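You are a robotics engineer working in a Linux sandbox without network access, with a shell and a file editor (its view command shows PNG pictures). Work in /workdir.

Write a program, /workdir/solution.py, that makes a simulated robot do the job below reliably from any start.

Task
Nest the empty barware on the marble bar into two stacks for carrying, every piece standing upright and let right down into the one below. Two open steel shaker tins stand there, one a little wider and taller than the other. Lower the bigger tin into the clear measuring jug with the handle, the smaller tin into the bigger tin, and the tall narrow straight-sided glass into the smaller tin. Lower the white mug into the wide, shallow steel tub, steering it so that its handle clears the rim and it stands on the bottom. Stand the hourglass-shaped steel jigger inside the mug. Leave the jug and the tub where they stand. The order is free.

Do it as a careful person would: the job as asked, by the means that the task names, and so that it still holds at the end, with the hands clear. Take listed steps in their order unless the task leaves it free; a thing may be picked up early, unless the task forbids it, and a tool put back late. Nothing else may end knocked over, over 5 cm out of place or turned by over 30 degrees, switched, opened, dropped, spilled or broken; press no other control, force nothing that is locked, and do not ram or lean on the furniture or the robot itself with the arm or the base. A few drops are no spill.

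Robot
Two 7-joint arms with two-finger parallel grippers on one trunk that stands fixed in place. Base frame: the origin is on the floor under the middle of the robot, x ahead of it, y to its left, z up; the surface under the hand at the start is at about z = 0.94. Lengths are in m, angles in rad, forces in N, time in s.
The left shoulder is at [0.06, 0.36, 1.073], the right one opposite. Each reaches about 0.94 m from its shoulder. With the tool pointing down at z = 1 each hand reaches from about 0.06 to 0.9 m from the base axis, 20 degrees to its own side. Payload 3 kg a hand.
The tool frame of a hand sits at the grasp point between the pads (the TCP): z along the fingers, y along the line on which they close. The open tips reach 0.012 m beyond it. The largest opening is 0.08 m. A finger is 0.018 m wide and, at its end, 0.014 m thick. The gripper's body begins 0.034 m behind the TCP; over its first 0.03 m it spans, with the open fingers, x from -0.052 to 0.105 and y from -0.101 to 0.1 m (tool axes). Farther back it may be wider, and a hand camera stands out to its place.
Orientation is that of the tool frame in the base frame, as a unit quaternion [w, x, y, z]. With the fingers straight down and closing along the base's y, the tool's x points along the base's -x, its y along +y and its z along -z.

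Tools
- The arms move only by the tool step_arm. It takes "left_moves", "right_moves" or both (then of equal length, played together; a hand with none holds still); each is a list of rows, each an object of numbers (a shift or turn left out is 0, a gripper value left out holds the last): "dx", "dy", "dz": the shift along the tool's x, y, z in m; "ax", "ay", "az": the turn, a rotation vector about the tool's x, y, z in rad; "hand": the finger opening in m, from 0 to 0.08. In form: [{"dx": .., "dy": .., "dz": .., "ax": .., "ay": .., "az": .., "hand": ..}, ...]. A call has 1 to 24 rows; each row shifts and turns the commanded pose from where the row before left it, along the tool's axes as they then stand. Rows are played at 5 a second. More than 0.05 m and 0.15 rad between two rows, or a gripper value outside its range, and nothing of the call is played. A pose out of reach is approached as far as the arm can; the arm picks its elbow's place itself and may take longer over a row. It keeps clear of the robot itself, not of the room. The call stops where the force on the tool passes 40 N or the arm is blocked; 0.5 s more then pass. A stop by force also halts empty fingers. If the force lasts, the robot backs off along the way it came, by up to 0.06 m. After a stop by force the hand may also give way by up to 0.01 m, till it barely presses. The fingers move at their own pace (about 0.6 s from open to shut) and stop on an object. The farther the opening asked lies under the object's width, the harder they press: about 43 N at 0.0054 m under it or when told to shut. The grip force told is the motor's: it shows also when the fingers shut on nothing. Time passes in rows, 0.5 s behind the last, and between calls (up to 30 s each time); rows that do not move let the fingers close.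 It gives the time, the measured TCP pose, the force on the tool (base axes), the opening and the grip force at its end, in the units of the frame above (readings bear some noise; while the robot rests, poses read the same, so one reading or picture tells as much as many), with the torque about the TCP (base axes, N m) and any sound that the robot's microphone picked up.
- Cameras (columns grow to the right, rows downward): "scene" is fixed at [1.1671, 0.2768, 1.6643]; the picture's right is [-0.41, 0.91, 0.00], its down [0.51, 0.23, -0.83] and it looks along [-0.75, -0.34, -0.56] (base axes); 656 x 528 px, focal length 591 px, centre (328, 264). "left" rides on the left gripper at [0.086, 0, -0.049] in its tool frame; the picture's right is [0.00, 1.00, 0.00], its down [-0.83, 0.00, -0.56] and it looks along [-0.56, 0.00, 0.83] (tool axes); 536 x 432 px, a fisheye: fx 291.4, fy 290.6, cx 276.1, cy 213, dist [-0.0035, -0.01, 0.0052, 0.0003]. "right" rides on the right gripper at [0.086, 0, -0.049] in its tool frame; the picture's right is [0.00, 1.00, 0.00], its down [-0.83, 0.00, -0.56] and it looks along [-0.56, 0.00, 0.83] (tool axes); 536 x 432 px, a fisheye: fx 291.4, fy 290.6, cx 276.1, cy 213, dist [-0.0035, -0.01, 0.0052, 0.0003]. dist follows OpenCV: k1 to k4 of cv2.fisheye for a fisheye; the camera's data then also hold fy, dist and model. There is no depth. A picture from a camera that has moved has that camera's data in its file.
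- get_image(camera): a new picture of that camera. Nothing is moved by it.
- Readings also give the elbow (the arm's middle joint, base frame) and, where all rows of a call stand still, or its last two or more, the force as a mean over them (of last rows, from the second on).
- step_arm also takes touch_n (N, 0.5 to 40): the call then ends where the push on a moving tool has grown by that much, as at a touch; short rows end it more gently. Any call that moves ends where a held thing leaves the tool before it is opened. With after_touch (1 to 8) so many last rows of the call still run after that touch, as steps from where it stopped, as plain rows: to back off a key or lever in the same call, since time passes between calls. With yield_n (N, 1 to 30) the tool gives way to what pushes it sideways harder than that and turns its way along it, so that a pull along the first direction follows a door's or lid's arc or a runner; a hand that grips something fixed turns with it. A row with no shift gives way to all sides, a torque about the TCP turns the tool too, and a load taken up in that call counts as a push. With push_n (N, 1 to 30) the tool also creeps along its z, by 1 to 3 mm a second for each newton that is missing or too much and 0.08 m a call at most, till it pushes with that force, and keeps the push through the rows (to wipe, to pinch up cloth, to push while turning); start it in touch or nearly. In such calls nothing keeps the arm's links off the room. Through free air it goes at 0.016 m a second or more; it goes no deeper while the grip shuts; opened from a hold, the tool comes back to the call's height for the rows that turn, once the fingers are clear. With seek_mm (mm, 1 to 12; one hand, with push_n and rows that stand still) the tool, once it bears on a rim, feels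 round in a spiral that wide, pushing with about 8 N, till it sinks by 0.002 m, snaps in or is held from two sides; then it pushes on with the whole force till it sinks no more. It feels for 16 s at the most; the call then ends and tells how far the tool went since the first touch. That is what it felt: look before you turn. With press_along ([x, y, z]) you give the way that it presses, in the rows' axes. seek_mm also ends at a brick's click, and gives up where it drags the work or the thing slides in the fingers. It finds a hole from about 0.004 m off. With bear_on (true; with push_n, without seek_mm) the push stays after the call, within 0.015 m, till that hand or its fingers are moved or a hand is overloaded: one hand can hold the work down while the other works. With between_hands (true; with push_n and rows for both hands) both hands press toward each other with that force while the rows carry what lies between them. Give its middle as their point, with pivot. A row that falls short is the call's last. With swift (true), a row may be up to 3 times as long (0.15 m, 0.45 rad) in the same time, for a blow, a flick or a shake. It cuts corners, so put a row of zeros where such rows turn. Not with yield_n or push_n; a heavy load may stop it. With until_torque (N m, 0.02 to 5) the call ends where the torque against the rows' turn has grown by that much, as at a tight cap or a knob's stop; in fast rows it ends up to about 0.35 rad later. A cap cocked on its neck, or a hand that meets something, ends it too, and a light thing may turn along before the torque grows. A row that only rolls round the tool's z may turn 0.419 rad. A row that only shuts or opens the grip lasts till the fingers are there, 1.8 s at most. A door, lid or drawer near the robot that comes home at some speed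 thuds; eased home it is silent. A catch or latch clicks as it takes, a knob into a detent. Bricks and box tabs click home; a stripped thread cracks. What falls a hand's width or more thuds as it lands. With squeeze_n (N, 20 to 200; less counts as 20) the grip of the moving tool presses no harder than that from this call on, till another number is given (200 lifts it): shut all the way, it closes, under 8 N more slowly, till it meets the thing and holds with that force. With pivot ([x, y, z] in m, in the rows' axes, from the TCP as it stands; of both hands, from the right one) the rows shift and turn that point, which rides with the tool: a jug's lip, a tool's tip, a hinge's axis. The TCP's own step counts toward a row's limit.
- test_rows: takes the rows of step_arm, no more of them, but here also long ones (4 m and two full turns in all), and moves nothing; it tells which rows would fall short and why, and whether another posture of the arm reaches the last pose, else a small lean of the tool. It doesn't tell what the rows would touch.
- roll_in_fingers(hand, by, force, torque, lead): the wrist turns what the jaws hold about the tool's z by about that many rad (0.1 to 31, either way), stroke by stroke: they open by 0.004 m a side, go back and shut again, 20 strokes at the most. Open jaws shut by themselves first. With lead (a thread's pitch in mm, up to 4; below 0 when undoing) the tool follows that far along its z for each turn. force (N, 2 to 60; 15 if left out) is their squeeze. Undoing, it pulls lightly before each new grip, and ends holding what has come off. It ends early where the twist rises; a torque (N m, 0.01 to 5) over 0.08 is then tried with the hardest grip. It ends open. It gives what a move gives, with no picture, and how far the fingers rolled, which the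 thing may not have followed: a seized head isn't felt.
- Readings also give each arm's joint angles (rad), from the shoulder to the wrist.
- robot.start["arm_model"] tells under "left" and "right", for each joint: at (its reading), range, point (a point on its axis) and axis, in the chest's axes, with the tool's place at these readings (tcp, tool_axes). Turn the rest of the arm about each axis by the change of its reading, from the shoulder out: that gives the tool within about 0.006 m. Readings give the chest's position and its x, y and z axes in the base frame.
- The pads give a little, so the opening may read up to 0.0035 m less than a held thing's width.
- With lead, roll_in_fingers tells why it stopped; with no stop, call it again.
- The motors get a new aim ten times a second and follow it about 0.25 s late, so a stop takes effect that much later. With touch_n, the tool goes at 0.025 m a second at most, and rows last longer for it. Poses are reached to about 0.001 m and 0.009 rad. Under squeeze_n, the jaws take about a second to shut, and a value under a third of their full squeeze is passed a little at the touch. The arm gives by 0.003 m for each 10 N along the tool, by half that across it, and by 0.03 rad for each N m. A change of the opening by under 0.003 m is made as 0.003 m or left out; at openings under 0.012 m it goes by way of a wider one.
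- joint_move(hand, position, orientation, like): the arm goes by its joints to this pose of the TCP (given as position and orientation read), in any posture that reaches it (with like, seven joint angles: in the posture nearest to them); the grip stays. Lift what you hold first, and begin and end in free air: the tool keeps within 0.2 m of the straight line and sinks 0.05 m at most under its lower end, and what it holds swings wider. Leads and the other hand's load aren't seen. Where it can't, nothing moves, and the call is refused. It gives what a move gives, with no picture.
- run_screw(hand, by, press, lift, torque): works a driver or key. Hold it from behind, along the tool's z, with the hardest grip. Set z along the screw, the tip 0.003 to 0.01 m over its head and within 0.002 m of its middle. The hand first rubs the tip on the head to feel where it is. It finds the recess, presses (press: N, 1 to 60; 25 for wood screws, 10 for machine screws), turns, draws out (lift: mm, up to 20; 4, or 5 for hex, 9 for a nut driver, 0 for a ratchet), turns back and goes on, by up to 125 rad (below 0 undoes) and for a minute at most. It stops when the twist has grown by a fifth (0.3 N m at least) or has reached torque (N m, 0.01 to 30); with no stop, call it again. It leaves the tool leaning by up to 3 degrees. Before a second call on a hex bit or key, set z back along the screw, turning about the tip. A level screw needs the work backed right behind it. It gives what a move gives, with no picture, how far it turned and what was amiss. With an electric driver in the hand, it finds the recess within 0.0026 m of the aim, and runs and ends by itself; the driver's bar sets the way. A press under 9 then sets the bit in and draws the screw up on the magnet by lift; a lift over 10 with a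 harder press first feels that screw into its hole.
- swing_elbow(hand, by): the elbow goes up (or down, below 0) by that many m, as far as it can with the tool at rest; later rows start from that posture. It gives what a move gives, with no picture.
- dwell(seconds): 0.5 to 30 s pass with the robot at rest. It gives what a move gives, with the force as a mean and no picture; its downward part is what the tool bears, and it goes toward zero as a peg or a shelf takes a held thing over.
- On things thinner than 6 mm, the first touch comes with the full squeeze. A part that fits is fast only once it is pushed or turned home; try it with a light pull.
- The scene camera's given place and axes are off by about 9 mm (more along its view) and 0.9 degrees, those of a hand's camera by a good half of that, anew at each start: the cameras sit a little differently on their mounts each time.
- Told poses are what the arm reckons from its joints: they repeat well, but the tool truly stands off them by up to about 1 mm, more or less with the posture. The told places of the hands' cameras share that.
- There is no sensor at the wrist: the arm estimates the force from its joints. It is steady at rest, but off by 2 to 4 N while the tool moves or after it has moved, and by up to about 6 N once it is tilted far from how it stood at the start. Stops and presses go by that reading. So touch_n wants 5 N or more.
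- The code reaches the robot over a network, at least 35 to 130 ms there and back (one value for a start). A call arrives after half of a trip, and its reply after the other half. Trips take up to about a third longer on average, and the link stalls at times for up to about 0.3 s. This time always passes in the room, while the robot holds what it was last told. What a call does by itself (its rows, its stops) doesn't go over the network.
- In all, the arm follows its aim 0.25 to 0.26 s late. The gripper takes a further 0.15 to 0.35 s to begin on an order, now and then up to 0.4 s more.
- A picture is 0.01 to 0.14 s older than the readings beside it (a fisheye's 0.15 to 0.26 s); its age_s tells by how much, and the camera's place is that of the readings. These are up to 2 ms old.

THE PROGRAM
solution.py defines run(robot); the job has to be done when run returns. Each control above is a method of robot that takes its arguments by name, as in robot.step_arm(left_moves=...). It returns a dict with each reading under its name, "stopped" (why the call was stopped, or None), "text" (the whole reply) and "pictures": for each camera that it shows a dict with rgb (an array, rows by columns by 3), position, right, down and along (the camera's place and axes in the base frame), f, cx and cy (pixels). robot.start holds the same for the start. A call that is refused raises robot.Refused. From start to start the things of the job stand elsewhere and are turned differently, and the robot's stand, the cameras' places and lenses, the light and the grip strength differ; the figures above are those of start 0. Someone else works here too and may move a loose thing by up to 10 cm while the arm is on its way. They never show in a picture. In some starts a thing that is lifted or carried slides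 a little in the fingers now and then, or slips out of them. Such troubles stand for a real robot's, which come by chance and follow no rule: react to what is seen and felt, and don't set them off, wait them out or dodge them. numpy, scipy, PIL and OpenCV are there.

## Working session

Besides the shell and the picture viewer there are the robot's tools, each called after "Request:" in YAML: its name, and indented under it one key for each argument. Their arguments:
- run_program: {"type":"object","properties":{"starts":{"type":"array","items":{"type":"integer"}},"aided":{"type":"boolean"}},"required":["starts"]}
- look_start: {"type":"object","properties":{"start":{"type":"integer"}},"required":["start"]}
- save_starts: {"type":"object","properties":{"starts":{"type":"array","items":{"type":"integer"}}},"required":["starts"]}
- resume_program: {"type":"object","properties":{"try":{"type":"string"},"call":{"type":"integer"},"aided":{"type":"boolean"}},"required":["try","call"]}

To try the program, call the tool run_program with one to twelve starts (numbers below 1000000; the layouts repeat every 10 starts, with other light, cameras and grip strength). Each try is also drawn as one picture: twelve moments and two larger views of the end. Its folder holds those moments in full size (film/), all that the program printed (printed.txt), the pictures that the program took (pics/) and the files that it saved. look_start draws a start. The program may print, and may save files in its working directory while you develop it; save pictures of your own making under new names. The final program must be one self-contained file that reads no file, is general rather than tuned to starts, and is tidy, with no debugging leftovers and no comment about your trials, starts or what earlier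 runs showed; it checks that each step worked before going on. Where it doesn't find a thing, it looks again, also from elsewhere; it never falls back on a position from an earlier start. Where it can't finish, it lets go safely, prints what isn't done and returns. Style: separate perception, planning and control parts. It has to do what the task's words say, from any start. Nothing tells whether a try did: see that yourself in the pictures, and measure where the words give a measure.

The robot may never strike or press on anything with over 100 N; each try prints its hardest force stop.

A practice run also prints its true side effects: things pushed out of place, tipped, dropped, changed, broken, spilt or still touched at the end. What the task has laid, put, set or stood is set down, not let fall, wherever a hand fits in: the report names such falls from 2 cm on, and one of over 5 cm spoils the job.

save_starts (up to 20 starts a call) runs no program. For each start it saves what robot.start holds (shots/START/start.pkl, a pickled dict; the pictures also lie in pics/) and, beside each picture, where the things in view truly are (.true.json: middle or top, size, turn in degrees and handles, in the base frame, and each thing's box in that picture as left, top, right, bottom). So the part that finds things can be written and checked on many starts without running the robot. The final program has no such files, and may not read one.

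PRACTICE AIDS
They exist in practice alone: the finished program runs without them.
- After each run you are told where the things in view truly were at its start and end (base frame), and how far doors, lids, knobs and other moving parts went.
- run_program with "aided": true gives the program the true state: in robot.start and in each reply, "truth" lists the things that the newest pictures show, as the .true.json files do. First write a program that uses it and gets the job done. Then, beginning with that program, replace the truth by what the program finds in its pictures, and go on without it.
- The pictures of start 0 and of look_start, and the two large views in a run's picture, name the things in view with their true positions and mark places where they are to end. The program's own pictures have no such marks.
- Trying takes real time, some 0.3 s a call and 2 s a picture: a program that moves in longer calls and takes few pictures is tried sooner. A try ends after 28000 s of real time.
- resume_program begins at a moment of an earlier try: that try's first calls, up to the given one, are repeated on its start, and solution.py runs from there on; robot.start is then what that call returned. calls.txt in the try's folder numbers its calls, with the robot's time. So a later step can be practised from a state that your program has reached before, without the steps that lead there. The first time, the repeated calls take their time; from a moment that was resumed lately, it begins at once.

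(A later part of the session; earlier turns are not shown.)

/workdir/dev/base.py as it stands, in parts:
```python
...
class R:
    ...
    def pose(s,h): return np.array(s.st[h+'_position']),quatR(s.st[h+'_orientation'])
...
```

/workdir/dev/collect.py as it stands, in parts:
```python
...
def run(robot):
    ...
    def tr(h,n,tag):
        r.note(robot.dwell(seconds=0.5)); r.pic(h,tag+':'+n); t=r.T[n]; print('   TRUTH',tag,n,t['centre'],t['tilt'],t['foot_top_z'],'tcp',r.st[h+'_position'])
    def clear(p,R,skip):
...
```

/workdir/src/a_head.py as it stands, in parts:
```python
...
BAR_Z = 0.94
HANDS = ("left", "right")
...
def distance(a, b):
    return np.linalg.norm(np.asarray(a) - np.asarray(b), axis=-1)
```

Request:
run_program:
  starts: [1,3,9]
  aided: true

```text
start 1: the program ran to its end; ended at 214 s after 166 calls; force stops 0; side effects: none; picture: runs/006_start1/film.png
truly, at the start (base frame, m): extra large spare shaker tin middle [0.232, 0.043, 0.997], turned 122.0 degrees; measuring jug middle [0.435, -0.072, 1.012], turned -101.0 degrees; shaker tin middle [0.617, 0.177, 0.99], turned -84.0 degrees; tall spoon glass middle [0.408, 0.422, 1.015], turned -160.0 degrees; mug middle [0.244, -0.377, 0.987], turned 35.0 degrees; steel ice tub middle [0.634, -0.158, 0.976], turned 148.0 degrees; steel jigger middle [0.513, 0.135, 0.992], turned -139.0 degrees; steel pourer middle [0.877, 0.103, 1.257], turned -88.0 degrees; steel ice tongs middle [0.56, -0.401, 0.951], turned -82.0 degrees
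truly, at the end (base frame, m): extra large spare shaker tin middle [0.438, -0.055, 1.001], turned 136.0 degrees; measuring jug middle [0.435, -0.072, 1.012], turned -101.0 degrees; shaker tin middle [0.438, -0.054, 0.999], turned -114.0 degrees; tall spoon glass middle [0.438, -0.054, 1.043], turned 143.0 degrees; mug middle [0.634, -0.157, 0.991], turned 63.0 degrees; steel ice tub middle [0.634, -0.158, 0.976], turned 148.0 degrees; steel jigger middle [0.625, -0.174, 1.003], turned -138.0 degrees; white flip lid middle [0.883, -0.047, 1.123], turned to -0.0 degrees (shut 0.0, open 165.0); steel ice tongs middle [0.56, -0.401, 0.951], turned -82.0 degrees; steel screw cap middle [0.868, 0.008, 1.104], turned -90.0 degrees; small white bowl middle [0.872, -0.158, 0.957], turned -90.0 degrees; grenadine bottle middle [0.884, -0.047, 1.03], turned -65.0 degrees; lemon juice bottle middle [0.868, 0.008, 1.025], turned -90.0 degrees; coaster drawer middle [0.72, -0.233, 0.781], slid to 0.0 (shut 0.0, open 0.33); steel pourer middle [0.877, 0.103, 1.257], turned -88.0 degrees; gin bottle middle [0.877, 0.103, 1.087], turned -88.0 degrees
truly, parts that move: white flip lid turns from 0 (shut) to 165 (open) degrees: -0 at the start, -0 to -0 on the way, -0 at the end; coaster drawer slides from 0 (shut) to 330 (open) mm: 0 at the start, 0 to 0 on the way, 0 at the end

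start 3: the program ran to its end; ended at 247 s after 192 calls; force stops 0; side effects: none; picture: runs/006_start3/film.png
truly, at the start (base frame, m): extra large spare shaker tin middle [0.533, 0.157, 0.997], turned -84.0 degrees; measuring jug middle [0.507, -0.098, 1.012], turned -20.0 degrees; shaker tin middle [0.719, 0.262, 0.99], turned 84.0 degrees; tall spoon glass middle [0.366, 0.135, 1.015], turned 84.0 degrees; mug middle [0.325, -0.276, 0.987], turned 180.0 degrees; steel ice tub middle [0.717, -0.272, 0.976], turned 6.0 degrees; steel jigger middle [0.779, 0.106, 0.992], turned 70.0 degrees
truly, at the end (base frame, m): extra large spare shaker tin middle [0.493, -0.093, 1.001], turned -107.0 degrees; measuring jug middle [0.507, -0.098, 1.012], turned -20.0 degrees; shaker tin middle [0.494, -0.091, 0.999], turned 46.0 degrees; tall spoon glass middle [0.494, -0.091, 1.043], turned 73.0 degrees; mug middle [0.717, -0.271, 0.991], turned 171.0 degrees; steel ice tub middle [0.717, -0.272, 0.976], turned 6.0 degrees; steel jigger middle [0.735, -0.273, 1.003], turned 32.0 degrees; steel ice tongs middle [0.659, -0.506, 0.951], turned -82.0 degrees; small white bowl middle [0.972, -0.262, 0.957], turned -90.0 degrees; white flip lid middle [0.983, -0.047, 1.123], turned to -0.0 degrees (shut 0.0, open 165.0); grenadine bottle middle [0.984, -0.047, 1.03], turned -65.0 degrees; steel screw cap middle [0.968, 0.008, 1.104], turned -90.0 degrees; coaster drawer middle [0.82, -0.233, 0.781], slid to 0.0 (shut 0.0, open 0.33); lemon juice bottle middle [0.968, 0.008, 1.025], turned -90.0 degrees; coaster middle [0.49, -0.53, 0.943], turned -78.0 degrees; mixing glass middle [0.78, -0.681, 1.007], turned -90.0 degrees
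truly, parts that move: white flip lid turns from 0 (shut) to 165 (open) degrees: -0 at the start, -0 to -0 on the way, -0 at the end; coaster drawer slides from 0 (shut) to 330 (open) mm: 0 at the start, 0 to 0 on the way, 0 at the end

start 9: the program ran to its end; ended at 235 s after 171 calls; force stops 0; side effects: none; picture: runs/006_start9/film.png
truly, at the start (base frame, m): extra large spare shaker tin middle [0.484, 0.147, 0.997], turned 108.0 degrees; measuring jug middle [0.424, -0.214, 1.012], turned 64.0 degrees; shaker tin middle [0.66, -0.182, 0.99], turned 88.0 degrees; tall spoon glass middle [0.579, 0.361, 1.015], turned 68.0 degrees; mug middle [0.422, -0.415, 0.987], turned -130.0 degrees; steel ice tub middle [0.836, -0.419, 0.976], turned -37.0 degrees; steel jigger middle [0.786, 0.019, 0.992], turned 160.0 degrees; steel ice tongs middle [0.667, -0.485, 0.951], turned -82.0 degrees
truly, at the end (base frame, m): extra large spare shaker tin middle [0.418, -0.227, 1.001], turned 76.0 degrees; measuring jug middle [0.424, -0.214, 1.012], turned 64.0 degrees; shaker tin middle [0.417, -0.226, 0.999], turned 92.0 degrees; tall spoon glass middle [0.417, -0.226, 1.043], turned 10.0 degrees; mug middle [0.836, -0.42, 0.991], turned 157.0 degrees; steel ice tub middle [0.836, -0.419, 0.976], turned -37.0 degrees; steel jigger middle [0.853, -0.429, 1.003], turned 127.0 degrees; steel ice tongs middle [0.667, -0.485, 0.951], turned -82.0 degrees; mixing glass middle [0.788, -0.66, 1.007], turned -90.0 degrees; small white bowl middle [0.98, -0.242, 0.957], turned -90.0 degrees; white flip lid middle [1.033, -0.097, 1.123], turned to -0.0 degrees (shut 0.0, open 165.0); coaster drawer middle [0.87, -0.283, 0.781], slid to 0.0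 (shut 0.0, open 0.33); grenadine bottle middle [1.034, -0.097, 1.03], turned -65.0 degrees; coaster middle [0.54, -0.58, 0.943], turned -78.0 degrees; steel screw cap middle [1.018, -0.042, 1.104], turned -90.0 degrees; lemon juice bottle middle [1.018, -0.042, 1.025], turned -90.0 degrees
truly, parts that move: white flip lid turns from 0 (shut) to 165 (open) degrees: -0 at the start, -0 to -0 on the way, -0 at the end; coaster drawer slides from 0 (shut) to 330 (open) mm: 0 at the start, 0 to 0 on the way, 0 at the end
```

```bash
cd /workdir; for s in 1 3 9; do echo "#### $s"; grep -E "==|MOVED|LOST|TIPPED|survey|lifted|seated|held" runs/006_start$s/printed.txt | sed "s/'name'.*'centre'//; s/'size'.*'tilt'/tilt/" | cut -c1-130; done
```

```text
#### 1
== big left 0.0 
   TRUTH lifted big [0.232, 0.044, 1.156] 0 [1.1, 1.213] tcp [0.2315, 0.0439, 1.2116]
   held {: [0.437, -0.057, 1.167], tilt: 1, 'foot_top_z': [1.11, 1.224]}
   TRUTH seated big [0.438, -0.056, 1.001] 1 [0.944, 1.058] tcp [0.4379, -0.0568, 1.0556]
== small left 0.0 
   TRUTH lifted small [0.618, 0.178, 1.16] 0 [1.11, 1.211] tcp [0.6174, 0.1777, 1.2105]
   held {: [0.437, -0.056, 1.16], tilt: 0, 'foot_top_z': [1.11, 1.211]}
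   TRUTH seated small [0.437, -0.056, 1.001] 0 [0.951, 1.052] tcp [0.4363, -0.0558, 1.0511]
== glass left 0.0 
   TRUTH lifted glass [0.408, 0.422, 1.164] 0 [1.089, 1.24] tcp [0.4081, 0.4221, 1.2194]
   held {: [0.438, -0.054, 1.185], tilt: 1, 'foot_top_z': [1.11, 1.261]}
   TRUTH seated glass [0.438, -0.055, 1.043] 0 [0.968, 1.118] tcp [0.4373, -0.0554, 1.0976]
   TRUTH seated glass [0.438, -0.054, 1.043] 0 [0.968, 1.118] tcp [0.4372, -0.0553, 1.0975]
== mug right -10.0 
   TRUTH lifted mug [0.243, -0.378, 1.161] 0 [1.113, 1.209] tcp [0.2281, -0.3886, 1.2064]
   held {: [0.634, -0.157, 1.085], tilt: 1, 'foot_top_z': [1.037, 1.133], 'handles': [[0.659, -0.109, 1.093]]}
   TRUTH seated mug [0.634, -0.157, 0.991] 0 [0.944, 1.039] tcp [0.6257, -0.1733, 1.0365]
== jigger right 0.0 
   TRUTH lifted jigger [0.512, 0.135, 1.162] 0 [1.11, 1.214] tcp [0.5127, 0.135, 1.2126]
   held {: [0.625, -0.173, 1.117], tilt: 0, 'foot_top_z': [1.065, 1.169]}
   TRUTH seated jigger [0.625, -0.174, 1.003] 0 [0.951, 1.055] tcp [0.6254, -0.174, 1.0538]
#### 3
== big left 0.0 
   TRUTH lifted big [0.533, 0.157, 1.157] 1 [1.099, 1.214] tcp [0.5328, 0.1577, 1.2115]
   held {: [0.493, -0.092, 1.167], tilt: 1, 'foot_top_z': [1.11, 1.224]}
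   TRUTH seated big [0.493, -0.093, 1.001] 0 [0.944, 1.058] tcp [0.4929, -0.0927, 1.0558]
== small left 0.0 
   TRUTH lifted small [0.719, 0.263, 1.161] 1 [1.109, 1.212] tcp [0.7193, 0.2619, 1.2111]
   held {: [0.493, -0.092, 1.163], tilt: 1, 'foot_top_z': [1.112, 1.214]}
   TRUTH seated small [0.494, -0.092, 1.001] 1 [0.949, 1.052] tcp [0.4934, -0.093, 1.0514]
== glass left 0.0 
   TRUTH lifted glass [0.365, 0.135, 1.164] 1 [1.088, 1.24] tcp [0.3659, 0.1357, 1.2195]
   held {: [0.493, -0.093, 1.185], tilt: 1, 'foot_top_z': [1.109, 1.26]}
   TRUTH seated glass [0.494, -0.091, 1.043] 1 [0.967, 1.118] tcp [0.4946, -0.0908, 1.0982]
   TRUTH seated glass [0.494, -0.091, 1.043] 0 [0.967, 1.118] tcp [0.4938, -0.0917, 1.0981]
== mug right 0.0 
   TRUTH lifted mug [0.324, -0.276, 1.162] 0 [1.115, 1.21] tcp [0.3426, -0.2759, 1.2077]
   held {: [0.716, -0.271, 1.084], tilt: 0, 'foot_top_z': [1.036, 1.131], 'handles': [[0.663, -0.263, 1.092]]}
   TRUTH seated mug [0.717, -0.271, 0.991] 0 [0.944, 1.039] tcp [0.736, -0.275, 1.0369]
== jigger left 10.0 relay
   TRUTH lifted jigger [0.779, 0.107, 1.132] 0 [1.079, 1.184] tcp [0.778, 0.1066, 1.1828]
   held {: [0.621, 0.1, 1.071], tilt: 0, 'foot_top_z': [1.019, 1.123]}
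   TRUTH seated jigger [0.62, 0.1, 0.992] 0 [0.94, 1.044] tcp [0.6201, 0.0995, 1.0431]
== jigger right 0.0 
   TRUTH lifted jigger [0.62, 0.1, 1.122] 0 [1.07, 1.174] tcp [0.6206, 0.0997, 1.1728]
   held {: [0.735, -0.273, 1.118], tilt: 1, 'foot_top_z': [1.065, 1.17]}
   TRUTH seated jigger [0.736, -0.273, 1.003] 0 [0.951, 1.055] tcp [0.7361, -0.2734, 1.0536]
#### 9
== big left 0.0 
   TRUTH lifted big [0.484, 0.146, 1.157] 1 [1.1, 1.214] tcp [0.4842, 0.1463, 1.2117]
   held {: [0.418, -0.228, 1.168], tilt: 0, 'foot_top_z': [1.111, 1.225]}
   TRUTH seated big [0.418, -0.227, 1.001] 0 [0.944, 1.057] tcp [0.4176, -0.2265, 1.0551]
== small right 0.0 
   TRUTH lifted small [0.659, -0.182, 1.16] 0 [1.109, 1.211] tcp [0.6599, -0.1815, 1.2105]
   held {: [0.418, -0.228, 1.161], tilt: 0, 'foot_top_z': [1.11, 1.211]}
   TRUTH seated small [0.417, -0.226, 1.001] 0 [0.95, 1.052] tcp [0.4172, -0.2258, 1.051]
== glass left 0.0 
   TRUTH lifted glass [0.578, 0.361, 1.165] 1 [1.089, 1.24] tcp [0.5777, 0.3611, 1.2196]
   held {: [0.416, -0.226, 1.186], tilt: 0, 'foot_top_z': [1.11, 1.261]}
   TRUTH seated glass [0.417, -0.225, 1.043] 0 [0.967, 1.118] tcp [0.4177, -0.2257, 1.0977]
   TRUTH seated glass [0.417, -0.226, 1.043] 0 [0.967, 1.118] tcp [0.4177, -0.2259, 1.0977]
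== mug right 10.0 
   TRUTH lifted mug [0.422, -0.414, 1.162] 1 [1.114, 1.21] tcp [0.4337, -0.4007, 1.2073]
   held {: [0.836, -0.42, 1.084], tilt: 0, 'foot_top_z': [1.036, 1.132], 'handles': [[0.787, -0.398, 1.092]]}
   TRUTH seated mug [0.836, -0.419, 0.992] 0 [0.944, 1.039] tcp [0.8526, -0.4265, 1.0369]
== jigger right 18.0 
   TRUTH lifted jigger [0.786, 0.018, 1.072] 1 [1.02, 1.124] tcp [0.7866, 0.0187, 1.1228]
   held {: [0.853, -0.428, 1.117], tilt: 1, 'foot_top_z': [1.064, 1.169]}
   TRUTH seated jigger [0.853, -0.428, 1.003] 0 [0.951, 1.055] tcp [0.8534, -0.4279, 1.0537]
```

Request:
run_program:
  starts: [20,22,24,25,26,27,28]
  aided: true

```text
start 20: the program ran to its end; ended at 220 s after 166 calls; force stops 0; side effects: none; picture: runs/007_start20/film.png
truly, at the start (base frame, m): extra large spare shaker tin middle [0.418, 0.056, 0.997], turned 62.0 degrees; measuring jug middle [0.378, -0.126, 1.012], turned -173.0 degrees; shaker tin middle [0.735, -0.045, 0.99], turned -38.0 degrees; tall spoon glass middle [0.363, 0.288, 1.015], turned 15.0 degrees; mug middle [0.416, -0.283, 0.987], turned 54.0 degrees; steel ice tub middle [0.638, -0.282, 0.976], turned 166.0 degrees; steel jigger middle [0.658, 0.1, 0.992], turned -35.0 degrees; steel ice tongs middle [0.572, -0.485, 0.951], turned -82.0 degrees
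truly, at the end (base frame, m): extra large spare shaker tin middle [0.392, -0.125, 1.001], turned 91.0 degrees; measuring jug middle [0.379, -0.126, 1.012], turned -173.0 degrees; shaker tin middle [0.391, -0.126, 0.999], turned -29.0 degrees; tall spoon glass middle [0.391, -0.125, 1.043], turned -27.0 degrees; mug middle [0.638, -0.282, 0.991], turned -23.0 degrees; steel ice tub middle [0.638, -0.282, 0.976], turned 166.0 degrees; steel jigger middle [0.621, -0.273, 1.003], turned -64.0 degrees; steel ice tongs middle [0.572, -0.485, 0.951], turned -82.0 degrees; small white bowl middle [0.884, -0.242, 0.957], turned -90.0 degrees; white flip lid middle [0.933, -0.097, 1.123], turned to -0.0 degrees (shut 0.0, open 165.0); steel screw cap middle [0.918, -0.042, 1.104], turned -90.0 degrees; grenadine bottle middle [0.934, -0.097, 1.03], turned -65.0 degrees; lemon juice bottle middle [0.918, -0.042, 1.025], turned -90.0 degrees; coaster middle [0.44, -0.58, 0.943], turned -78.0 degrees; mixing glass middle [0.692, -0.66, 1.007], turned -90.0 degrees
truly, parts that move: white flip lid turns from 0 (shut) to 165 (open) degrees: -0 at the start, -0 to -0 on the way, -0 at the end

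start 22: the program ran to its end; ended at 208 s after 165 calls; force stops 0; side effects: none; picture: runs/007_start22/film.png
truly, at the start (base frame, m): extra large spare shaker tin middle [0.505, -0.014, 0.997], turned -160.0 degrees; measuring jug middle [0.351, 0.039, 1.012], turned -89.0 degrees; shaker tin middle [0.642, 0.289, 0.99], turned -106.0 degrees; tall spoon glass middle [0.47, 0.275, 1.015], turned -142.0 degrees; mug middle [0.399, -0.205, 0.987], turned 58.0 degrees; steel ice tub middle [0.623, -0.216, 0.976], turned -174.0 degrees; steel jigger middle [0.656, -0.078, 0.992], turned -97.0 degrees
truly, at the end (base frame, m): extra large spare shaker tin middle [0.35, 0.053, 1.001], turned 128.0 degrees; measuring jug middle [0.351, 0.039, 1.012], turned -89.0 degrees; shaker tin middle [0.349, 0.053, 0.999], turned -146.0 degrees; tall spoon glass middle [0.349, 0.053, 1.043], turned -178.0 degrees; mug middle [0.624, -0.216, 0.991], turned 49.0 degrees; steel ice tub middle [0.623, -0.216, 0.976], turned -174.0 degrees; steel jigger middle [0.611, -0.229, 1.003], turned -109.0 degrees; steel ice tongs middle [0.659, -0.423, 0.951], turned -82.0 degrees; coaster middle [0.49, -0.43, 0.943], turned -78.0 degrees; small white bowl middle [0.972, -0.179, 0.957], turned -90.0 degrees; mixing glass middle [0.78, -0.598, 1.007], turned -90.0 degrees
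truly, parts that move: white flip lid turns from 0 (shut) to 165 (open) degrees: -0 at the start, -0 to -0 on the way, -0 at the end

start 24: the program ran to its end; ended at 243 s after 179 calls; force stops 0; side effects: none; picture: runs/007_start24/film.png
truly, at the start (base frame, m): extra large spare shaker tin middle [0.309, 0.047, 0.997], turned -24.0 degrees; measuring jug middle [0.406, -0.193, 1.012], turned -96.0 degrees; shaker tin middle [0.685, -0.108, 0.99], turned 97.0 degrees; tall spoon glass middle [0.266, 0.211, 1.015], turned -148.0 degrees; mug middle [0.242, -0.288, 0.987], turned 19.0 degrees; steel ice tub middle [0.593, -0.278, 0.976], turned 1.0 degrees; steel jigger middle [0.577, -0.139, 0.992], turned -75.0 degrees
truly, at the end (base frame, m): extra large spare shaker tin middle [0.408, -0.179, 1.001], turned -18.0 degrees; measuring jug middle [0.406, -0.193, 1.012], turned -96.0 degrees; shaker tin middle [0.408, -0.179, 0.999], turned 103.0 degrees; tall spoon glass middle [0.408, -0.179, 1.043], turned -169.0 degrees; mug middle [0.596, -0.277, 0.991], turned 1.0 degrees; steel ice tub middle [0.593, -0.278, 0.976], turned 1.0 degrees; steel jigger middle [0.578, -0.277, 1.003], turned -99.0 degrees; steel ice tongs middle [0.559, -0.522, 0.951], turned -82.0 degrees; small white bowl middle [0.872, -0.279, 0.957], turned -90.0 degrees; coaster middle [0.39, -0.53, 0.943], turned -78.0 degrees; white flip lid middle [0.883, -0.047, 1.123], turned to -0.0 degrees (shut 0.0, open 165.0); grenadine bottle middle [0.884, -0.047, 1.03], turned -65.0 degrees; steel screw cap middle [0.868, 0.008, 1.104], turned -90.0 degrees; bar spoon middle [0.515, 0.518, 0.945], turned -86.0 degrees; lemon juice bottle middle [0.868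, 0.008, 1.025], turned -90.0 degrees
truly, parts that move: white flip lid turns from 0 (shut) to 165 (open) degrees: -0 at the start, -0 to -0 on the way, -0 at the end

start 25: the program ran to its end; ended at 231 s after 172 calls; force stops 0; side effects: none; picture: runs/007_start25/film.png
truly, at the start (base frame, m): extra large spare shaker tin middle [0.339, 0.169, 0.997], turned 157.0 degrees; measuring jug middle [0.401, -0.134, 1.012], turned -26.0 degrees; shaker tin middle [0.653, -0.02, 0.99], turned 86.0 degrees; tall spoon glass middle [0.388, 0.304, 1.015], turned -108.0 degrees; mug middle [0.424, -0.309, 0.987], turned 129.0 degrees; steel ice tub middle [0.675, -0.326, 0.976], turned 173.0 degrees; steel jigger middle [0.677, -0.133, 0.992], turned -84.0 degrees; steel ice tongs middle [0.609, -0.534, 0.951], turned -82.0 degrees
truly, at the end (base frame, m): extra large spare shaker tin middle [0.387, -0.129, 1.001], turned 131.0 degrees; measuring jug middle [0.401, -0.134, 1.012], turned -26.0 degrees; shaker tin middle [0.387, -0.13, 0.999], turned 92.0 degrees; tall spoon glass middle [0.388, -0.13, 1.043], turned -154.0 degrees; mug middle [0.676, -0.325, 0.991], turned 129.0 degrees; steel ice tub middle [0.675, -0.326, 0.976], turned 173.0 degrees; steel jigger middle [0.688, -0.339, 1.003], turned -102.0 degrees; steel ice tongs middle [0.609, -0.534, 0.951], turned -82.0 degrees; white flip lid middle [0.933, -0.197, 1.123], turned to -0.0 degrees (shut 0.0, open 165.0); small white bowl middle [0.922, -0.291, 0.957], turned -90.0 degrees; steel screw cap middle [0.918, -0.142, 1.104], turned -90.0 degrees; grenadine bottle middle [0.934, -0.197, 1.03], turned -65.0 degrees; lemon juice bottle middle [0.918, -0.142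, 1.025], turned -90.0 degrees; gin bottle middle [0.927, -0.047, 1.087], turned -88.0 degrees; mixing glass middle [0.73, -0.709, 1.007], turned -90.0 degrees
truly, parts that move: white flip lid turns from 0 (shut) to 165 (open) degrees: -0 at the start, -0 to -0 on the way, -0 at the end; kitchen scale tare button slides from 0 (shut) to 2 (open) mm: -0 at the start, -0 to -0 on the way, -0 at the end

start 26: the program ran to its end; ended at 201 s after 162 calls; force stops 0; side effects: none; picture: runs/007_start26/film.png
truly, at the start (base frame, m): extra large spare shaker tin middle [0.386, 0.397, 0.997], turned -121.0 degrees; measuring jug middle [0.306, 0.099, 1.012], turned 135.0 degrees; shaker tin middle [0.578, 0.243, 0.99], turned -107.0 degrees; tall spoon glass middle [0.401, 0.277, 1.015], turned -105.0 degrees; mug middle [0.284, -0.224, 0.987], turned -82.0 degrees; steel ice tub middle [0.642, -0.154, 0.976], turned 162.0 degrees; steel jigger middle [0.599, 0.036, 0.992], turned 175.0 degrees
truly, at the end (base frame, m): extra large spare shaker tin middle [0.316, 0.086, 1.001], turned -98.0 degrees; measuring jug middle [0.306, 0.099, 1.012], turned 136.0 degrees; shaker tin middle [0.317, 0.087, 0.999], turned -141.0 degrees; tall spoon glass middle [0.317, 0.087, 1.043], turned -139.0 degrees; mug middle [0.642, -0.154, 0.991], turned -97.0 degrees; steel ice tub middle [0.642, -0.154, 0.976], turned 162.0 degrees; steel jigger middle [0.644, -0.136, 1.003], turned 156.0 degrees; white flip lid middle [0.883, -0.047, 1.123], turned to -0.0 degrees (shut 0.0, open 165.0); steel screw cap middle [0.868, 0.008, 1.104], turned -90.0 degrees; grenadine bottle middle [0.884, -0.047, 1.03], turned -65.0 degrees; small white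 bowl middle [0.872, -0.145, 0.957], turned -90.0 degrees; lemon juice bottle middle [0.868, 0.008, 1.025], turned -90.0 degrees; steel ice tongs middle [0.559, -0.388, 0.951], turned -82.0 degrees; gin bottle middle [0.877, 0.103, 1.087], turned -88.0 degrees; bar spoon middle [0.515, 0.518, 0.945], turned -86.0 degrees
truly, parts that move: white flip lid turns from 0 (shut) to 165 (open) degrees: -0 at the start, -0 to -0 on the way, -0 at the end

start 27: the program ran to its end; ended at 205 s after 163 calls; force stops 0; side effects: none; picture: runs/007_start27/film.png
truly, at the start (base frame, m): extra large spare shaker tin middle [0.384, 0.38, 0.997], turned -103.0 degrees; measuring jug middle [0.463, -0.002, 1.012], turned 146.0 degrees; shaker tin middle [0.649, 0.074, 0.99], turned -2.0 degrees; tall spoon glass middle [0.365, 0.169, 1.015], turned -20.0 degrees; mug middle [0.395, -0.33, 0.987], turned 58.0 degrees; steel ice tub middle [0.78, -0.179, 0.976], turned 29.0 degrees; steel jigger middle [0.63, -0.055, 0.992], turned 78.0 degrees
truly, at the end (base frame, m): extra large spare shaker tin middle [0.477, -0.009, 1.001], turned -148.0 degrees; measuring jug middle [0.463, -0.002, 1.012], turned 146.0 degrees; shaker tin middle [0.477, -0.01, 0.999], turned -22.0 degrees; tall spoon glass middle [0.477, -0.01, 1.043], turned -29.0 degrees; mug middle [0.781, -0.178, 0.991], turned 71.0 degrees; steel ice tub middle [0.78, -0.179, 0.976], turned 29.0 degrees; steel jigger middle [0.776, -0.195, 1.003], turned -42.0 degrees; white flip lid middle [0.983, -0.047, 1.123], turned to -0.0 degrees (shut 0.0, open 165.0); small white bowl middle [0.972, -0.157, 0.957], turned -90.0 degrees; steel screw cap middle [0.968, 0.008,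 1.104], turned -90.0 degrees; grenadine bottle middle [0.984, -0.047, 1.03], turned -65.0 degrees; steel ice tongs middle [0.66, -0.4, 0.951], turned -82.0 degrees; lemon juice bottle middle [0.968, 0.008, 1.025], turned -90.0 degrees; gin bottle middle [0.977, 0.103, 1.087], turned -88.0 degrees; mixing glass middle [0.78, -0.575, 1.007], turned -90.0 degrees
truly, parts that move: white flip lid turns from 0 (shut) to 165 (open) degrees: -0 at the start, -0 to -0 on the way, -0 at the end

start 28: the program ran to its end; ended at 236 s after 166 calls; force stops 0; side effects: none; picture: runs/007_start28/film.png
truly, at the start (base frame, m): extra large spare shaker tin middle [0.467, 0.323, 0.997], turned -26.0 degrees; measuring jug middle [0.377, -0.092, 1.012], turned 81.0 degrees; shaker tin middle [0.648, 0.223, 0.99], turned 61.0 degrees; tall spoon glass middle [0.343, 0.341, 1.015], turned -145.0 degrees; mug middle [0.431, -0.372, 0.987], turned 124.0 degrees; steel ice tub middle [0.628, -0.13, 0.976], turned 50.0 degrees; steel jigger middle [0.787, 0.103, 0.992], turned -150.0 degrees
truly, at the end (base frame, m): extra large spare shaker tin middle [0.374, -0.106, 1.001], turned -32.0 degrees; measuring jug middle [0.377, -0.092, 1.012], turned 81.0 degrees; mug middle [0.628, -0.13, 0.991], turned 150.0 degrees; steel ice tub middle [0.628, -0.13, 0.976], turned 50.0 degrees; steel jigger middle [0.65, -0.146, 1.003], turned -170.0 degrees; small white bowl middle [0.918, -0.192, 0.957], turned -90.0 degrees; steel ice tongs middle [0.605, -0.435, 0.951], turned -82.0 degrees; white flip lid middle [0.983, -0.047, 1.123], turned to -0.0 degrees (shut 0.0, open 165.0); steel screw cap middle [0.968, 0.008, 1.104], turned -90.0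 degrees; grenadine bottle middle [0.984, -0.047, 1.03], turned -65.0 degrees; lemon juice bottle middle [0.968, 0.008, 1.025], turned -90.0 degrees; coaster middle [0.49, -0.53, 0.943], turned -78.0 degrees; gin bottle middle [0.977, 0.103, 1.087], turned -88.0 degrees
truly, parts that move: white flip lid turns from 0 (shut) to 165 (open) degrees: -0 at the start, -0 to -0 on the way, -0 at the end
```

```bash
cd /workdir; for s in 20 22 24 25 26 27 28; do echo "#### $s"; grep -E "==|MOVED|LOST|TIPPED|survey|STOP" runs/007_start$s/printed.txt | grep -v "as much as was asked" | tr '\n' ';' | cut -c1-700; done; grep -E "lifted|seated" runs/007_start2*/printed.txt | awk '{gsub(/[\[\],]/,""); print substr($1,15,2),$3,$4,$8,$9,($10-$14)*1000}' | tr '\n' ';' | sed 's/lifted/L/g; s/seated/S/g'; echo; tail -n 3030 runs/007_start28/printed.txt | head -30 | cut -c1-150
```

```text
#### 20
== big left 0.0 ;== small right 0.0 ;== glass left 0.0 ;== mug right 0.0 ;== jigger right 10.0 ;
#### 22
== big right 0.0 ;== small left 0.0 ;== glass left 0.0 ;== mug right 0.0 ;== jigger right 0.0 ;
#### 24
== big right 0.0 ;MOVED before hover big [0.309 0.047] [ 0.263 -0.022];== big left 0.0 ;== small right 0.0 ;== glass left 0.0 ;== mug right -10.0 ;== jigger right -10.0 ;
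#### 25
== big right 0.0 ;== small right 0.0 ;== glass left 0.0 ;== mug right 0.0 ;MOVED before hover mug [ 0.43564243 -0.3233772 ] [ 0.49187403 -0.36296681];== mug right 0.0 ;== jigger right 0.0 ;
#### 26
== big left 0.0 ;== small left 0.0 ;== glass left 0.0 ;== mug right 0.0 ;== jigger right 0.0 ;
#### 27
== big left 0.0 ;== small left 0.0 ;== glass left 0.0 ;== mug right 0.0 ;== jigger right 10.0 ;
#### 28
== big left 0.0 ;== small left 0.0 ;== glass left 0.0 ;== mug right 0.0 ;== jigger left 10.0 ;
20 L big 1 1.099 2.5;20 S big 1 0.944 2.1;20 L small 0 1.021 1.4;20 S small 0 0.951 0.8;20 L glass 0 1.09 20.3;20 S glass 0 0.968 21;20 S glass 0 0.968 21;20 L mug 0 1.115 2.5;20 S mug 0 0.944 2.5;20 L jigger 1 1.099 1.6;20 S jigger 1 0.951 1.9;22 L big 0 1.099 1.5;22 S big 0 0.944 0.7;22 L small 0 1.109 0;22 S small 0 0.95 0.3;22 L glass 0 1.089 19.5;22 S glass 0 0.968 20.1;22 S glass 0 0.968 20.2;22 L mug 1 1.114 2.5;22 S mug 0 0.944 2.3;22 L jigger 0 1.11 1.5;22 S jigger 0 0.951 1;24 L big 0 1.1 1;24 S big 0 0.944 1;24 L small 0 1.109 0.6;24 S small 0 0.95 0;24 L glass 0 1.09 19.8;24 S glass 0 0.968 20.1;24 S glass 0 0.968 20.1;24 L mug 0 1.114 2.7;24 S mug 0 0.944 3.2;24 L jigger 0 1.11 1.5;24 S jigger 1 0.951 1.1;25 L big 1 1.099 2;25 S big 0 0.944 0.8;25 L small 0 1.109 0.5;25 S small 0 0.949 0.4;25 L glass 0 1.089 19.7;25 S glass 0 0.968 20.3;25 S glass 0 0.967 20.4;25 L mug 0 1.114 2.3;25 S mug 0 0.944 1.9;25 L jigger 0 1.112 2.1;25 S jigger 0 0.951 2;26 L big 0 1.099 2.2;26 S big 1 0.944 1.9;26 L small 0 1.11 -0.2;26 S small 0 0.949 0.2;26 L glass 0 1.089 20.5;26 S glass 0 0.967 20.2;26 S glass 0 0.967 20.2;26 L mug 0 1.114 1.7;26 S mug 0 0.944 2;26 L jigger 1 1.11 1.7;26 S jigger 0 0.951 1.3;27 L big 0 1.099 1.4;27 S big 0 0.944 1.5;27 L small 1 1.11 1;27 S small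 0 0.949 0.8;27 L glass 0 1.09 20.9;27 S glass 0 0.967 20.7;27 S glass 0 0.967 20.8;27 L mug 0 1.115 2.6;27 S mug 0 0.944 2.7;27 L jigger 0 1.109 0.5;27 S jigger 0 0.951 0.6;28 L big 1 1.098 1.7;28 S big 1 0.944 1.3;28 L small 0 1.109 0.4;28 S small 1 0.95 0.2;28 L glass 0 1.09 20.9;28 S glass 0 0.968 20.6;28 S glass 0 0.967 20.8;28 L mug 1 1.114 2.8;28 S mug 0 0.944 2;28 L jigger 0 1.059 1.2;28 S jigger 6 0.95 4.2;
   TRUTH seated mug [0.628, -0.13, 0.992] 0 [0.944, 1.039] tcp [0.645, -0.1386, 1.037]
grip right 0.018 F [-0.5, 0.2, -1.7] T [-0.01, -0.14, 0.0] w 0.0182 0.1 t 192.0 None
go right [ 0.6436 -0.139   1.11  ] err [ 0.0001 -0.0004  0.001 ] rot 0.0064 F [-0.9, 1.0, -0.4] T [-0.07, -0.15, -0.18] w 0.0182 0.0 t 193.4
   TRUTH after mug [0.628, -0.13, 0.991] 0 [0.944, 1.039] tcp [0.6437, -0.1394, 1.1108]
== jigger left 10.0 
go right [ 0.6437 -0.1394  1.2   ] err [-0.0001 -0.0002  0.    ] rot 0.0028 F [0.5, 2.0, 1.5] T [-0.27, 0.02, 0.0] w 0.0182 0.0 t 195.8
go right [ 0.3  -0.62  1.3 ] err [ 0.0032 -0.001   0.0002] rot 0.0039 F [-0.4, -0.6, 1.0] T [0.07, -0.05, -0.05] w 0.0182 0.0 t 200.0
go left [0.787 0.103 1.163] err [0.0004 0.0001 0.001 ] rot 0.0043 F [-1.1, 0.3, 2.1] T [0.09, 0.05, -0.25] w 0.0799 0.1 t 204.2
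   TRUTH look jigger [0.787, 0.103, 0.992] 0 [0.94, 1.044] tcp [0.788, 0.1034, 1.1633]
go left [0.787 0.103 1.084] err [-0.0007  0.0004 -0.0003] rot 0.0047 F [0.2, 0.5, 0.8] T [0.03, -0.04, -0.03] w 0.0799 0.1 t 206.7
   TRUTH hover jigger [0.787, 0.103, 0.992] 0 [0.94, 1.044] tcp [0.7863, 0.1034, 1.084]
go left [0.787 0.103 1.069] err [ 0.0001 -0.0001 -0.0003] rot 0.0058 F [1.7, 0.7, 0.8] T [0.0, 0.19, 0.05] w 0.07 0.0 t 209.6
go left [0.787 0.103 1.043] err [0.0006 0.0004 0.0002] rot 0.0032 F [0.6, -0.5, 1.8] T [0.08, 0.04, -0.01] w 0.07 0.0 t 211.6
grip left 0 F [0.8, -0.3, 1.5] T [0.12, 0.11, -0.03] w 0.0442 22.1 t 213.4 None
go left [0.787 0.103 1.163] err [-0.0001 -0.0001 -0.0007] rot 0.0021 F [-1.0, -2.1, -0.8] T [0.28, 0.01, -0.08] w 0.0442 21.4 t 215.4
   TRUTH lifted jigger [0.787, 0.102, 1.111] 0 [1.059, 1.164] tcp [0.7869, 0.1029, 1.1628]
go left [0.787  0.103  1.1628] err [-0.0001 -0.0001  0.    ] rot 0.0011 F [0.1, -1.3, 0.5] T [0.23, -0.02, -0.19] w 0.0442 21.7 t 217.6
go left [0.7298 0.0061 1.1628] err [0.0003 0.001  0.0006] rot 0.0074 F [1.8, 0.1, 1.1] T [0.04, 0.18, -0.16] w 0.0441 21.3 t 219.2
go left [ 0.7155 -0.0181  1.167 ] err [-0.0002 -0.0014 -0.0007] rot 0.0026 F [0.7, 0.1, 0.4] T [0.02, 0.11, -0.18] w 0.0441 21.3 t 220.3
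go left [ 0.6583 -0.115   1.167 ] err [-0.     -0.0002  0.0005] rot 0.0077 F [0.6, -0.1, 0.7] T [0.07, 0.33, -0.07] w 0.0441 22.0 t 222.1
go left [ 0.644  -0.1393  1.168 ] err [-0.     -0.      0.0001] rot 0.0007 F [0.2, 1.5, 0.7] T [-0.07, 0.1, -0.17] w 0.0441 21.5 t 223.1
   TRUTH over mug [0.628, -0.13, 0.991] 0 [0.944, 1.039] tcp [0.6441, -0.1391, 1.1681]
   held {'name': 'steel jigger', 'centre': [0.645, -0.141, 1.117], 'size': [0.046, 0.045, 0.104], 'yaw': -170.0, 'tilt': 3, 'foot_top_z': [1.064, 1.17
STOP stopped in row 12 (left hand): the force on the tool changed by as much as was asked; the commanded pose now lies on the row's line, as far along
go left [ 0.644  -0.1393  1.05  ] err [0.0008 0.0003 0.0058] rot 0.0007 F [0.2, -0.2, 2.2] T [0.08, 0.11, -0.05] w 0.044 22.0 t 229.9
   TRUTH seated jigger [0.647, -0.142, 1.005] 6 [0.95, 1.06] tcp [0.6448, -0.1389, 1.0558]
grip left 0.07 F [-0.1, -0.1, 2.3] T [0.09, 0.11, -0.03] w 0.07 0.1 t 233.0 None
go left [ 0.644  -0.1393  1.148 ] err [-0.001   0.0005 -0.0013] rot 0.0007 F [-1.6, -2.6, -0.3] T [0.29, -0.04, -0.1] w 0.07 0.2 t 234.5
   TRUTH after jigger [0.65, -0.146, 1.003] 0 [0.951, 1.055] tcp [0.6431, -0.1393, 1.1475]
```

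View /workdir/runs/007_start28/film.png

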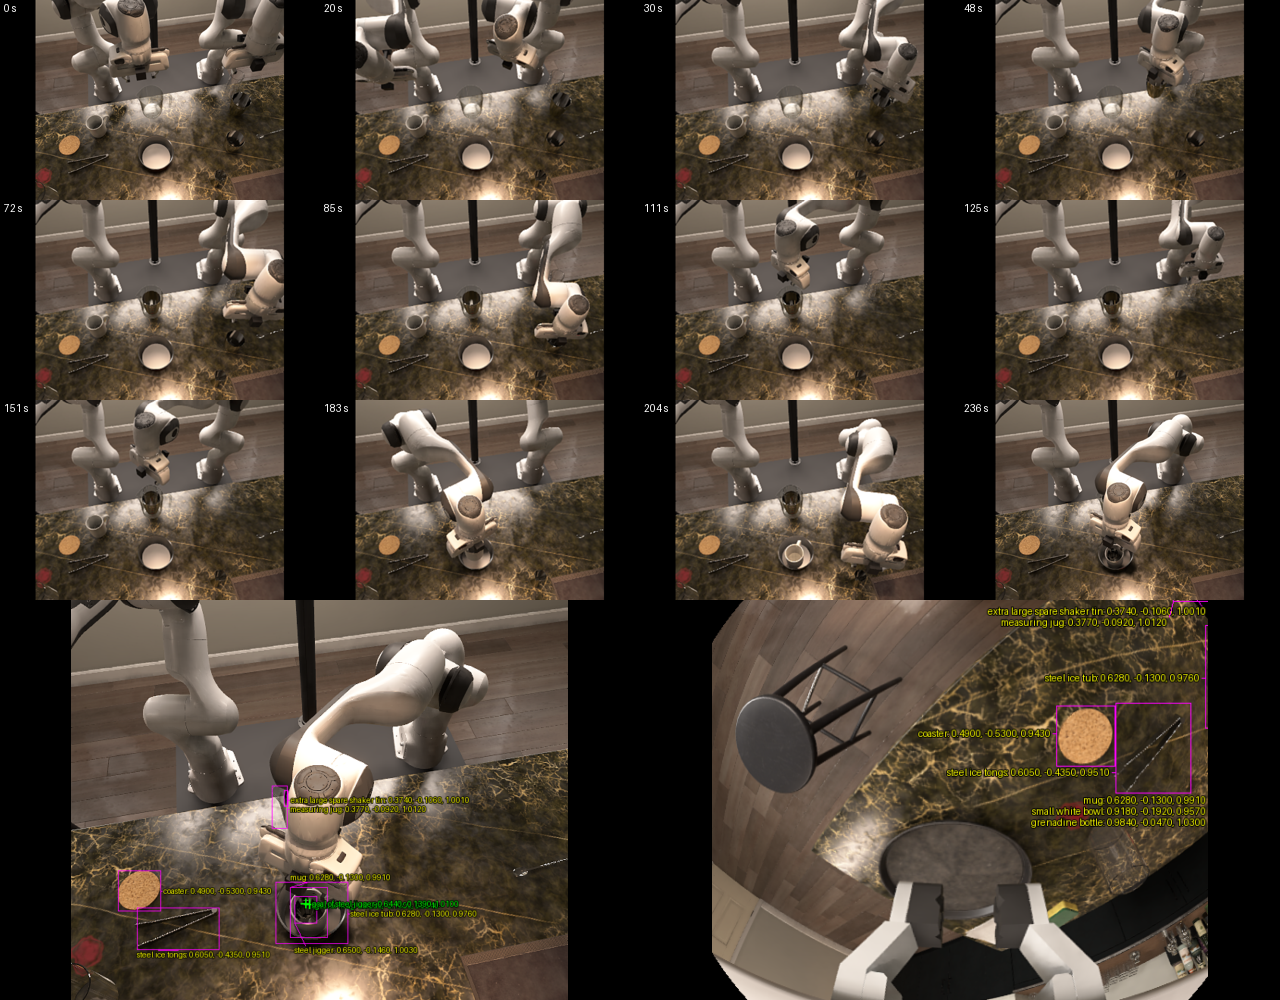

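```bash
cd /workdir; cat > src/b_calib.py <<'E'

# ---------------------------------------------------------------------------------------------
# Perception
# ---------------------------------------------------------------------------------------------

@dataclass(frozen=True)
class Grid:
    """A level raster in the base frame: rows run along x, columns along y."""
    origin: np.ndarray
    shape: tuple
    step: float

    @classmethod
    def between(cls, low, high, step):
        cells = np.ceil((np.asarray(high) - low) / step).astype(int) + 1
        return cls(np.asarray(low, float), tuple(cells), step)

    @classmethod
    def around(cls, centre, span, step):
        return cls.between(np.asarray(centre) - span, np.asarray(centre) + span, step)

    def xy(self, index=None):
        if index is None:
            index = np.moveaxis(np.indices(self.shape), 0, -1)
        return self.origin + np.asarray(index) * self.step

    def points(self, z):
        return at_height(self.xy(), z)


def at_height(xy, z):
    xy = np.asarray(xy, float)
    return np.concatenate([xy, np.broadcast_to(z, xy.shape[:-1])[..., None]], axis=-1)


@dataclass(frozen=True)
class View:
    """A picture from a hand's fisheye camera, with the camera's pose."""
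    hand: str
    rgb: np.ndarray
    clear: np.ndarray            # 1 where neither the gripper nor its load hides the room
    position: np.ndarray
    axes: np.ndarray             # columns: right, down, along
    focal: np.ndarray
    centre: np.ndarray
    distortion: np.ndarray

    @classmethod
    def of(cls, hand, picture):
        rgb = np.asarray(picture["rgb"], np.float32)
        axes = np.column_stack([picture["right"], picture["down"], picture["along"]])
        focal = np.array([picture["f"], picture["fy"]])
        centre = np.array([picture["cx"], picture["cy"]]) + PIXEL_SHIFT
        clear = np.zeros(rgb.shape[:2], np.uint8)
        cv2.circle(clear, np.rint(centre).astype(int), int(LENS_FIELD * focal[0]), 1, -1)
        clear[int(centre[1] + BODY_BELOW * focal[1]):] = 0
        return cls(hand, rgb, clear, np.asarray(picture["position"], float),
                   Rotation.from_matrix(axes).as_matrix(), focal, centre, np.asarray(picture["dist"]))

    def remounted(self, error):
        """The same view, with the mount's error (shift, turn; in camera axes) taken in."""
        return replace(self, position=self.position + self.axes @ error[:3],
                       axes=self.axes @ Rotation.from_rotvec(error[3:6]).as_matrix())

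    def without(self, *bodies):
        """The same view, with the outlines of these convex point sets marked as hidden."""
        hidden = np.zeros_like(self.clear)
        for points in bodies:
            cv2.fillConvexPoly(hidden, cv2.convexHull(self.project(points).astype(np.int32)), 1)
        return replace(self, clear=self.clear & (1 - cv2.dilate(hidden, np.ones((9, 9), np.uint8))))

    def project(self, points):
        local = (points - self.position) @ self.axes
        across = np.maximum(np.hypot(local[..., 0], local[..., 1]), 1e-9)
        angle = np.arctan2(across, local[..., 2])
        bent = angle * np.polyval([*self.distortion[::-1], 1.0], angle ** 2)
        return self.centre + self.focal * local[..., :2] * (bent / across)[..., None]

    def sample(self, points):
        """The colours at a 2-D array of points, and which of them are in sight."""
        pixels = self.project(points).astype(np.float32)
        colours = cv2.remap(self.rgb, pixels, None, cv2.INTER_CUBIC, borderMode=cv2.BORDER_REPLICATE)
        return np.maximum(colours, 0.0), cv2.remap(self.clear, pixels, None, cv2.INTER_NEAREST)

    def cast(self, rays, z):
        """Where rays, given in camera axes, meet the level plane at z."""
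        rays = rays @ self.axes.T
        return self.position[:2] + rays[:, :2] * ((z - self.position[2]) / rays[:, 2:])


LENS_FIELD = 1.02
BODY_BELOW = 0.58
PIXEL_SHIFT = -0.5


def blur(image, sigma):
    return cv2.GaussianBlur(image, (0, 0), sigma)


def marble_features(view):
    """Features of the bar's pattern: their rough places, their rays and their descriptors."""
    grid = Grid.around(view.position[:2], 0.36, 0.0012)
    colours, seen = view.sample(grid.points(BAR_Z))
    shade = np.log(colours.mean(axis=2) + 10.0)
    pattern = np.clip(128 + 170 * (shade - blur(shade, 12)), 0, 255).astype(np.uint8)
    keys, descriptors = cv2.SIFT_create(1500).detectAndCompute(
        pattern, cv2.erode(seen, np.ones((15, 15), np.uint8)))
    xy = grid.xy(np.reshape([key.pt[::-1] for key in keys], (-1, 2)))
    return xy, (at_height(xy, BAR_Z) - view.position) @ view.axes, descriptors


def match_marble(views):
    """For each pair of overlapping views, the rays that meet the same marks on the bar."""
    features = [marble_features(view) for view in views]
    matcher, pairs = cv2.BFMatcher(), []
    for i, j in combinations(range(len(views)), 2):
        (xy_i, rays_i, marks_i), (xy_j, rays_j, marks_j) = features[i], features[j]
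        if distance(views[i].position, views[j].position) > 0.36 or min(len(xy_i), len(xy_j)) < 20:
            continue
        found = [(best.queryIdx, best.trainIdx) for best, second in matcher.knnMatch(marks_i, marks_j, k=2)
                 if best.distance < 0.75 * second.distance]
        a, b = np.array(found, int).reshape(-1, 2).T
        near = np.flatnonzero(distance(xy_i[a], xy_j[b]) < 0.06)
        if len(near) >= 12:
            near = near[::1 + len(near) // 80]
            pairs.append((i, j, rays_i[a[near]], rays_j[b[near]]))
    return pairs


def calibrate(views):
    """The mounting error of each hand's camera that makes all views agree on the bar's pattern."""
    pairs = match_marble(views)
    spread = np.tile([0.005] * 3 + [0.01] * 3, 2)

    def misfit(errors):
        fixed = [view.remounted(errors.reshape(2, 6)[HANDS.index(view.hand)]) for view in views]
        gaps = [fixed[i].cast(a, BAR_Z) - fixed[j].cast(b, BAR_Z) for i, j, a, b in pairs]
        return np.concatenate([*(1000 * gap.ravel() for gap in gaps), 0.3 * errors / spread])

    errors = np.zeros(12)
    for loss, scale in (("soft_l1", 2.0), ("cauchy", 0.7)):
        errors = least_squares(misfit, errors, loss=loss, f_scale=scale, x_scale=spread).x
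    return dict(zip(HANDS, errors.reshape(2, 6)))

E
cat > dev/lib.py <<'E'
import sys,glob,pickle,time,os,types
M=types.ModuleType('M'); sys.modules['M']=M
def load_src(*files):
    src=''.join(open(f).read() for f in files)
    exec(compile(src,'SRC','exec'),M.__dict__); return M.__dict__
import numpy as np,cv2
np.set_printoptions(precision=4,suppress=True,linewidth=200)
RUNS=sorted(glob.glob('/workdir/runs/00[67]_start*'))
def load(run):
    L=pickle.load(open(run+'/log.pkl','rb'))
    for p in L: p['rgb']=cv2.imdecode(p['rgb'],1)
    return L
def axis(T,n):
    t=T[n]; c=np.array(t['centre'][:2]); y=np.radians(t['yaw'])
    return c-{'jug':0.015,'mug':0.0185}.get(n,0)*np.array([np.cos(y),np.sin(y)])
E
cat > dev/t_cal.py <<'E'
from lib import *
globals().update(load_src('../src/a_head.py','../src/b_calib.py'))
for run in RUNS:
    L=load(run); V=[View.of(p['cam'],p) for p in L if p['tag']=='survey']
    t=time.time(); pairs=match_marble(V); t1=time.time()-t
    M.match_marble=lambda v:pairs
    E=calibrate(V); t2=time.time()-t
    F=[v.remounted(E[v.hand]) for v in V]
    g=[F[i].cast(a,BAR_Z)-F[j].cast(b,BAR_Z) for i,j,a,b in pairs]
    med=np.array([np.linalg.norm(np.median(x,axis=0)) for x in g])
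    print(run[-7:],len(pairs),sum(map(len,g)),'t %.1f %.1f'%(t1,t2),'res %.2f'%(1000*np.median(np.linalg.norm(np.vstack(g),axis=1))),'pairbias %.2f %.2f'%(1000*np.median(med),1000*med.max()),E['left'],E['right'])
    pickle.dump(E,open(run+'/cal.pkl','wb'))
E
cd dev; python3 t_cal.py
```

```text
_start1 75 4493 t 3.6 3.8 res 0.94 pairbias 0.80 1.63 [ 0.0012  0.0012 -0.005   0.008  -0.0085 -0.0053] [ 0.0037  0.0003  0.0042 -0.0063  0.0045 -0.0054]
_start3 70 4314 t 3.5 3.8 res 0.84 pairbias 0.63 1.73 [ 0.0043  0.0049  0.0091 -0.004  -0.0101 -0.0125] [ 0.0047  0.005   0.0048 -0.0007  0.0013  0.0046]
_start9 75 4829 t 3.5 3.6 res 0.55 pairbias 0.37 0.95 [-0.001   0.0005  0.0016 -0.0035 -0.0035 -0.0067] [ 0.0013  0.001   0.0048 -0.0011 -0.0023 -0.002 ]
start20 69 4283 t 3.5 3.8 res 1.06 pairbias 0.74 3.15 [-0.0002  0.0021  0.0011  0.0004  0.0033  0.0068] [ 0.0033  0.0039 -0.0012  0.0036 -0.0055 -0.0061]
start22 73 4475 t 3.4 3.7 res 0.89 pairbias 0.65 2.16 [ 0.0005  0.0007  0.0025 -0.0071  0.0098  0.011 ] [ 0.0009  0.0075  0.0032 -0.0023 -0.0053  0.0004]
start24 71 4680 t 3.8 4.1 res 0.73 pairbias 0.43 2.30 [-0.0014 -0.004  -0.0064  0.0011  0.0066  0.0046] [-0.0007 -0.0009 -0.0055  0.0001 -0.0065  0.0012]
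start25 66 4075 t 3.6 3.9 res 0.65 pairbias 0.49 1.35 [ 0.0063 -0.0025 -0.0109 -0.0006 -0.0022 -0.0034] [-0.0004  0.0005 -0.0021 -0.0007 -0.001   0.0044]
start26 74 4471 t 3.7 3.9 res 0.84 pairbias 0.69 1.59 [ 0.0044  0.0033 -0.0092 -0.0031  0.0051 -0.0026] [ 0.0014 -0.0015  0.0082  0.0026 -0.0018  0.0026]
start27 73 4405 t 3.6 3.8 res 1.02 pairbias 0.83 2.59 [-0.0052  0.0017 -0.0067 -0.0058  0.0069 -0.0043] [-0.006  -0.0031 -0.0036 -0.0038 -0.0066  0.0001]
start28 75 4726 t 3.5 3.7 res 0.60 pairbias 0.43 1.23 [ 0.0027  0.0007  0.0006  0.0079 -0.0069 -0.007 ] [-0.001   0.0043  0.0087  0.0044  0.002  -0.0173]
```

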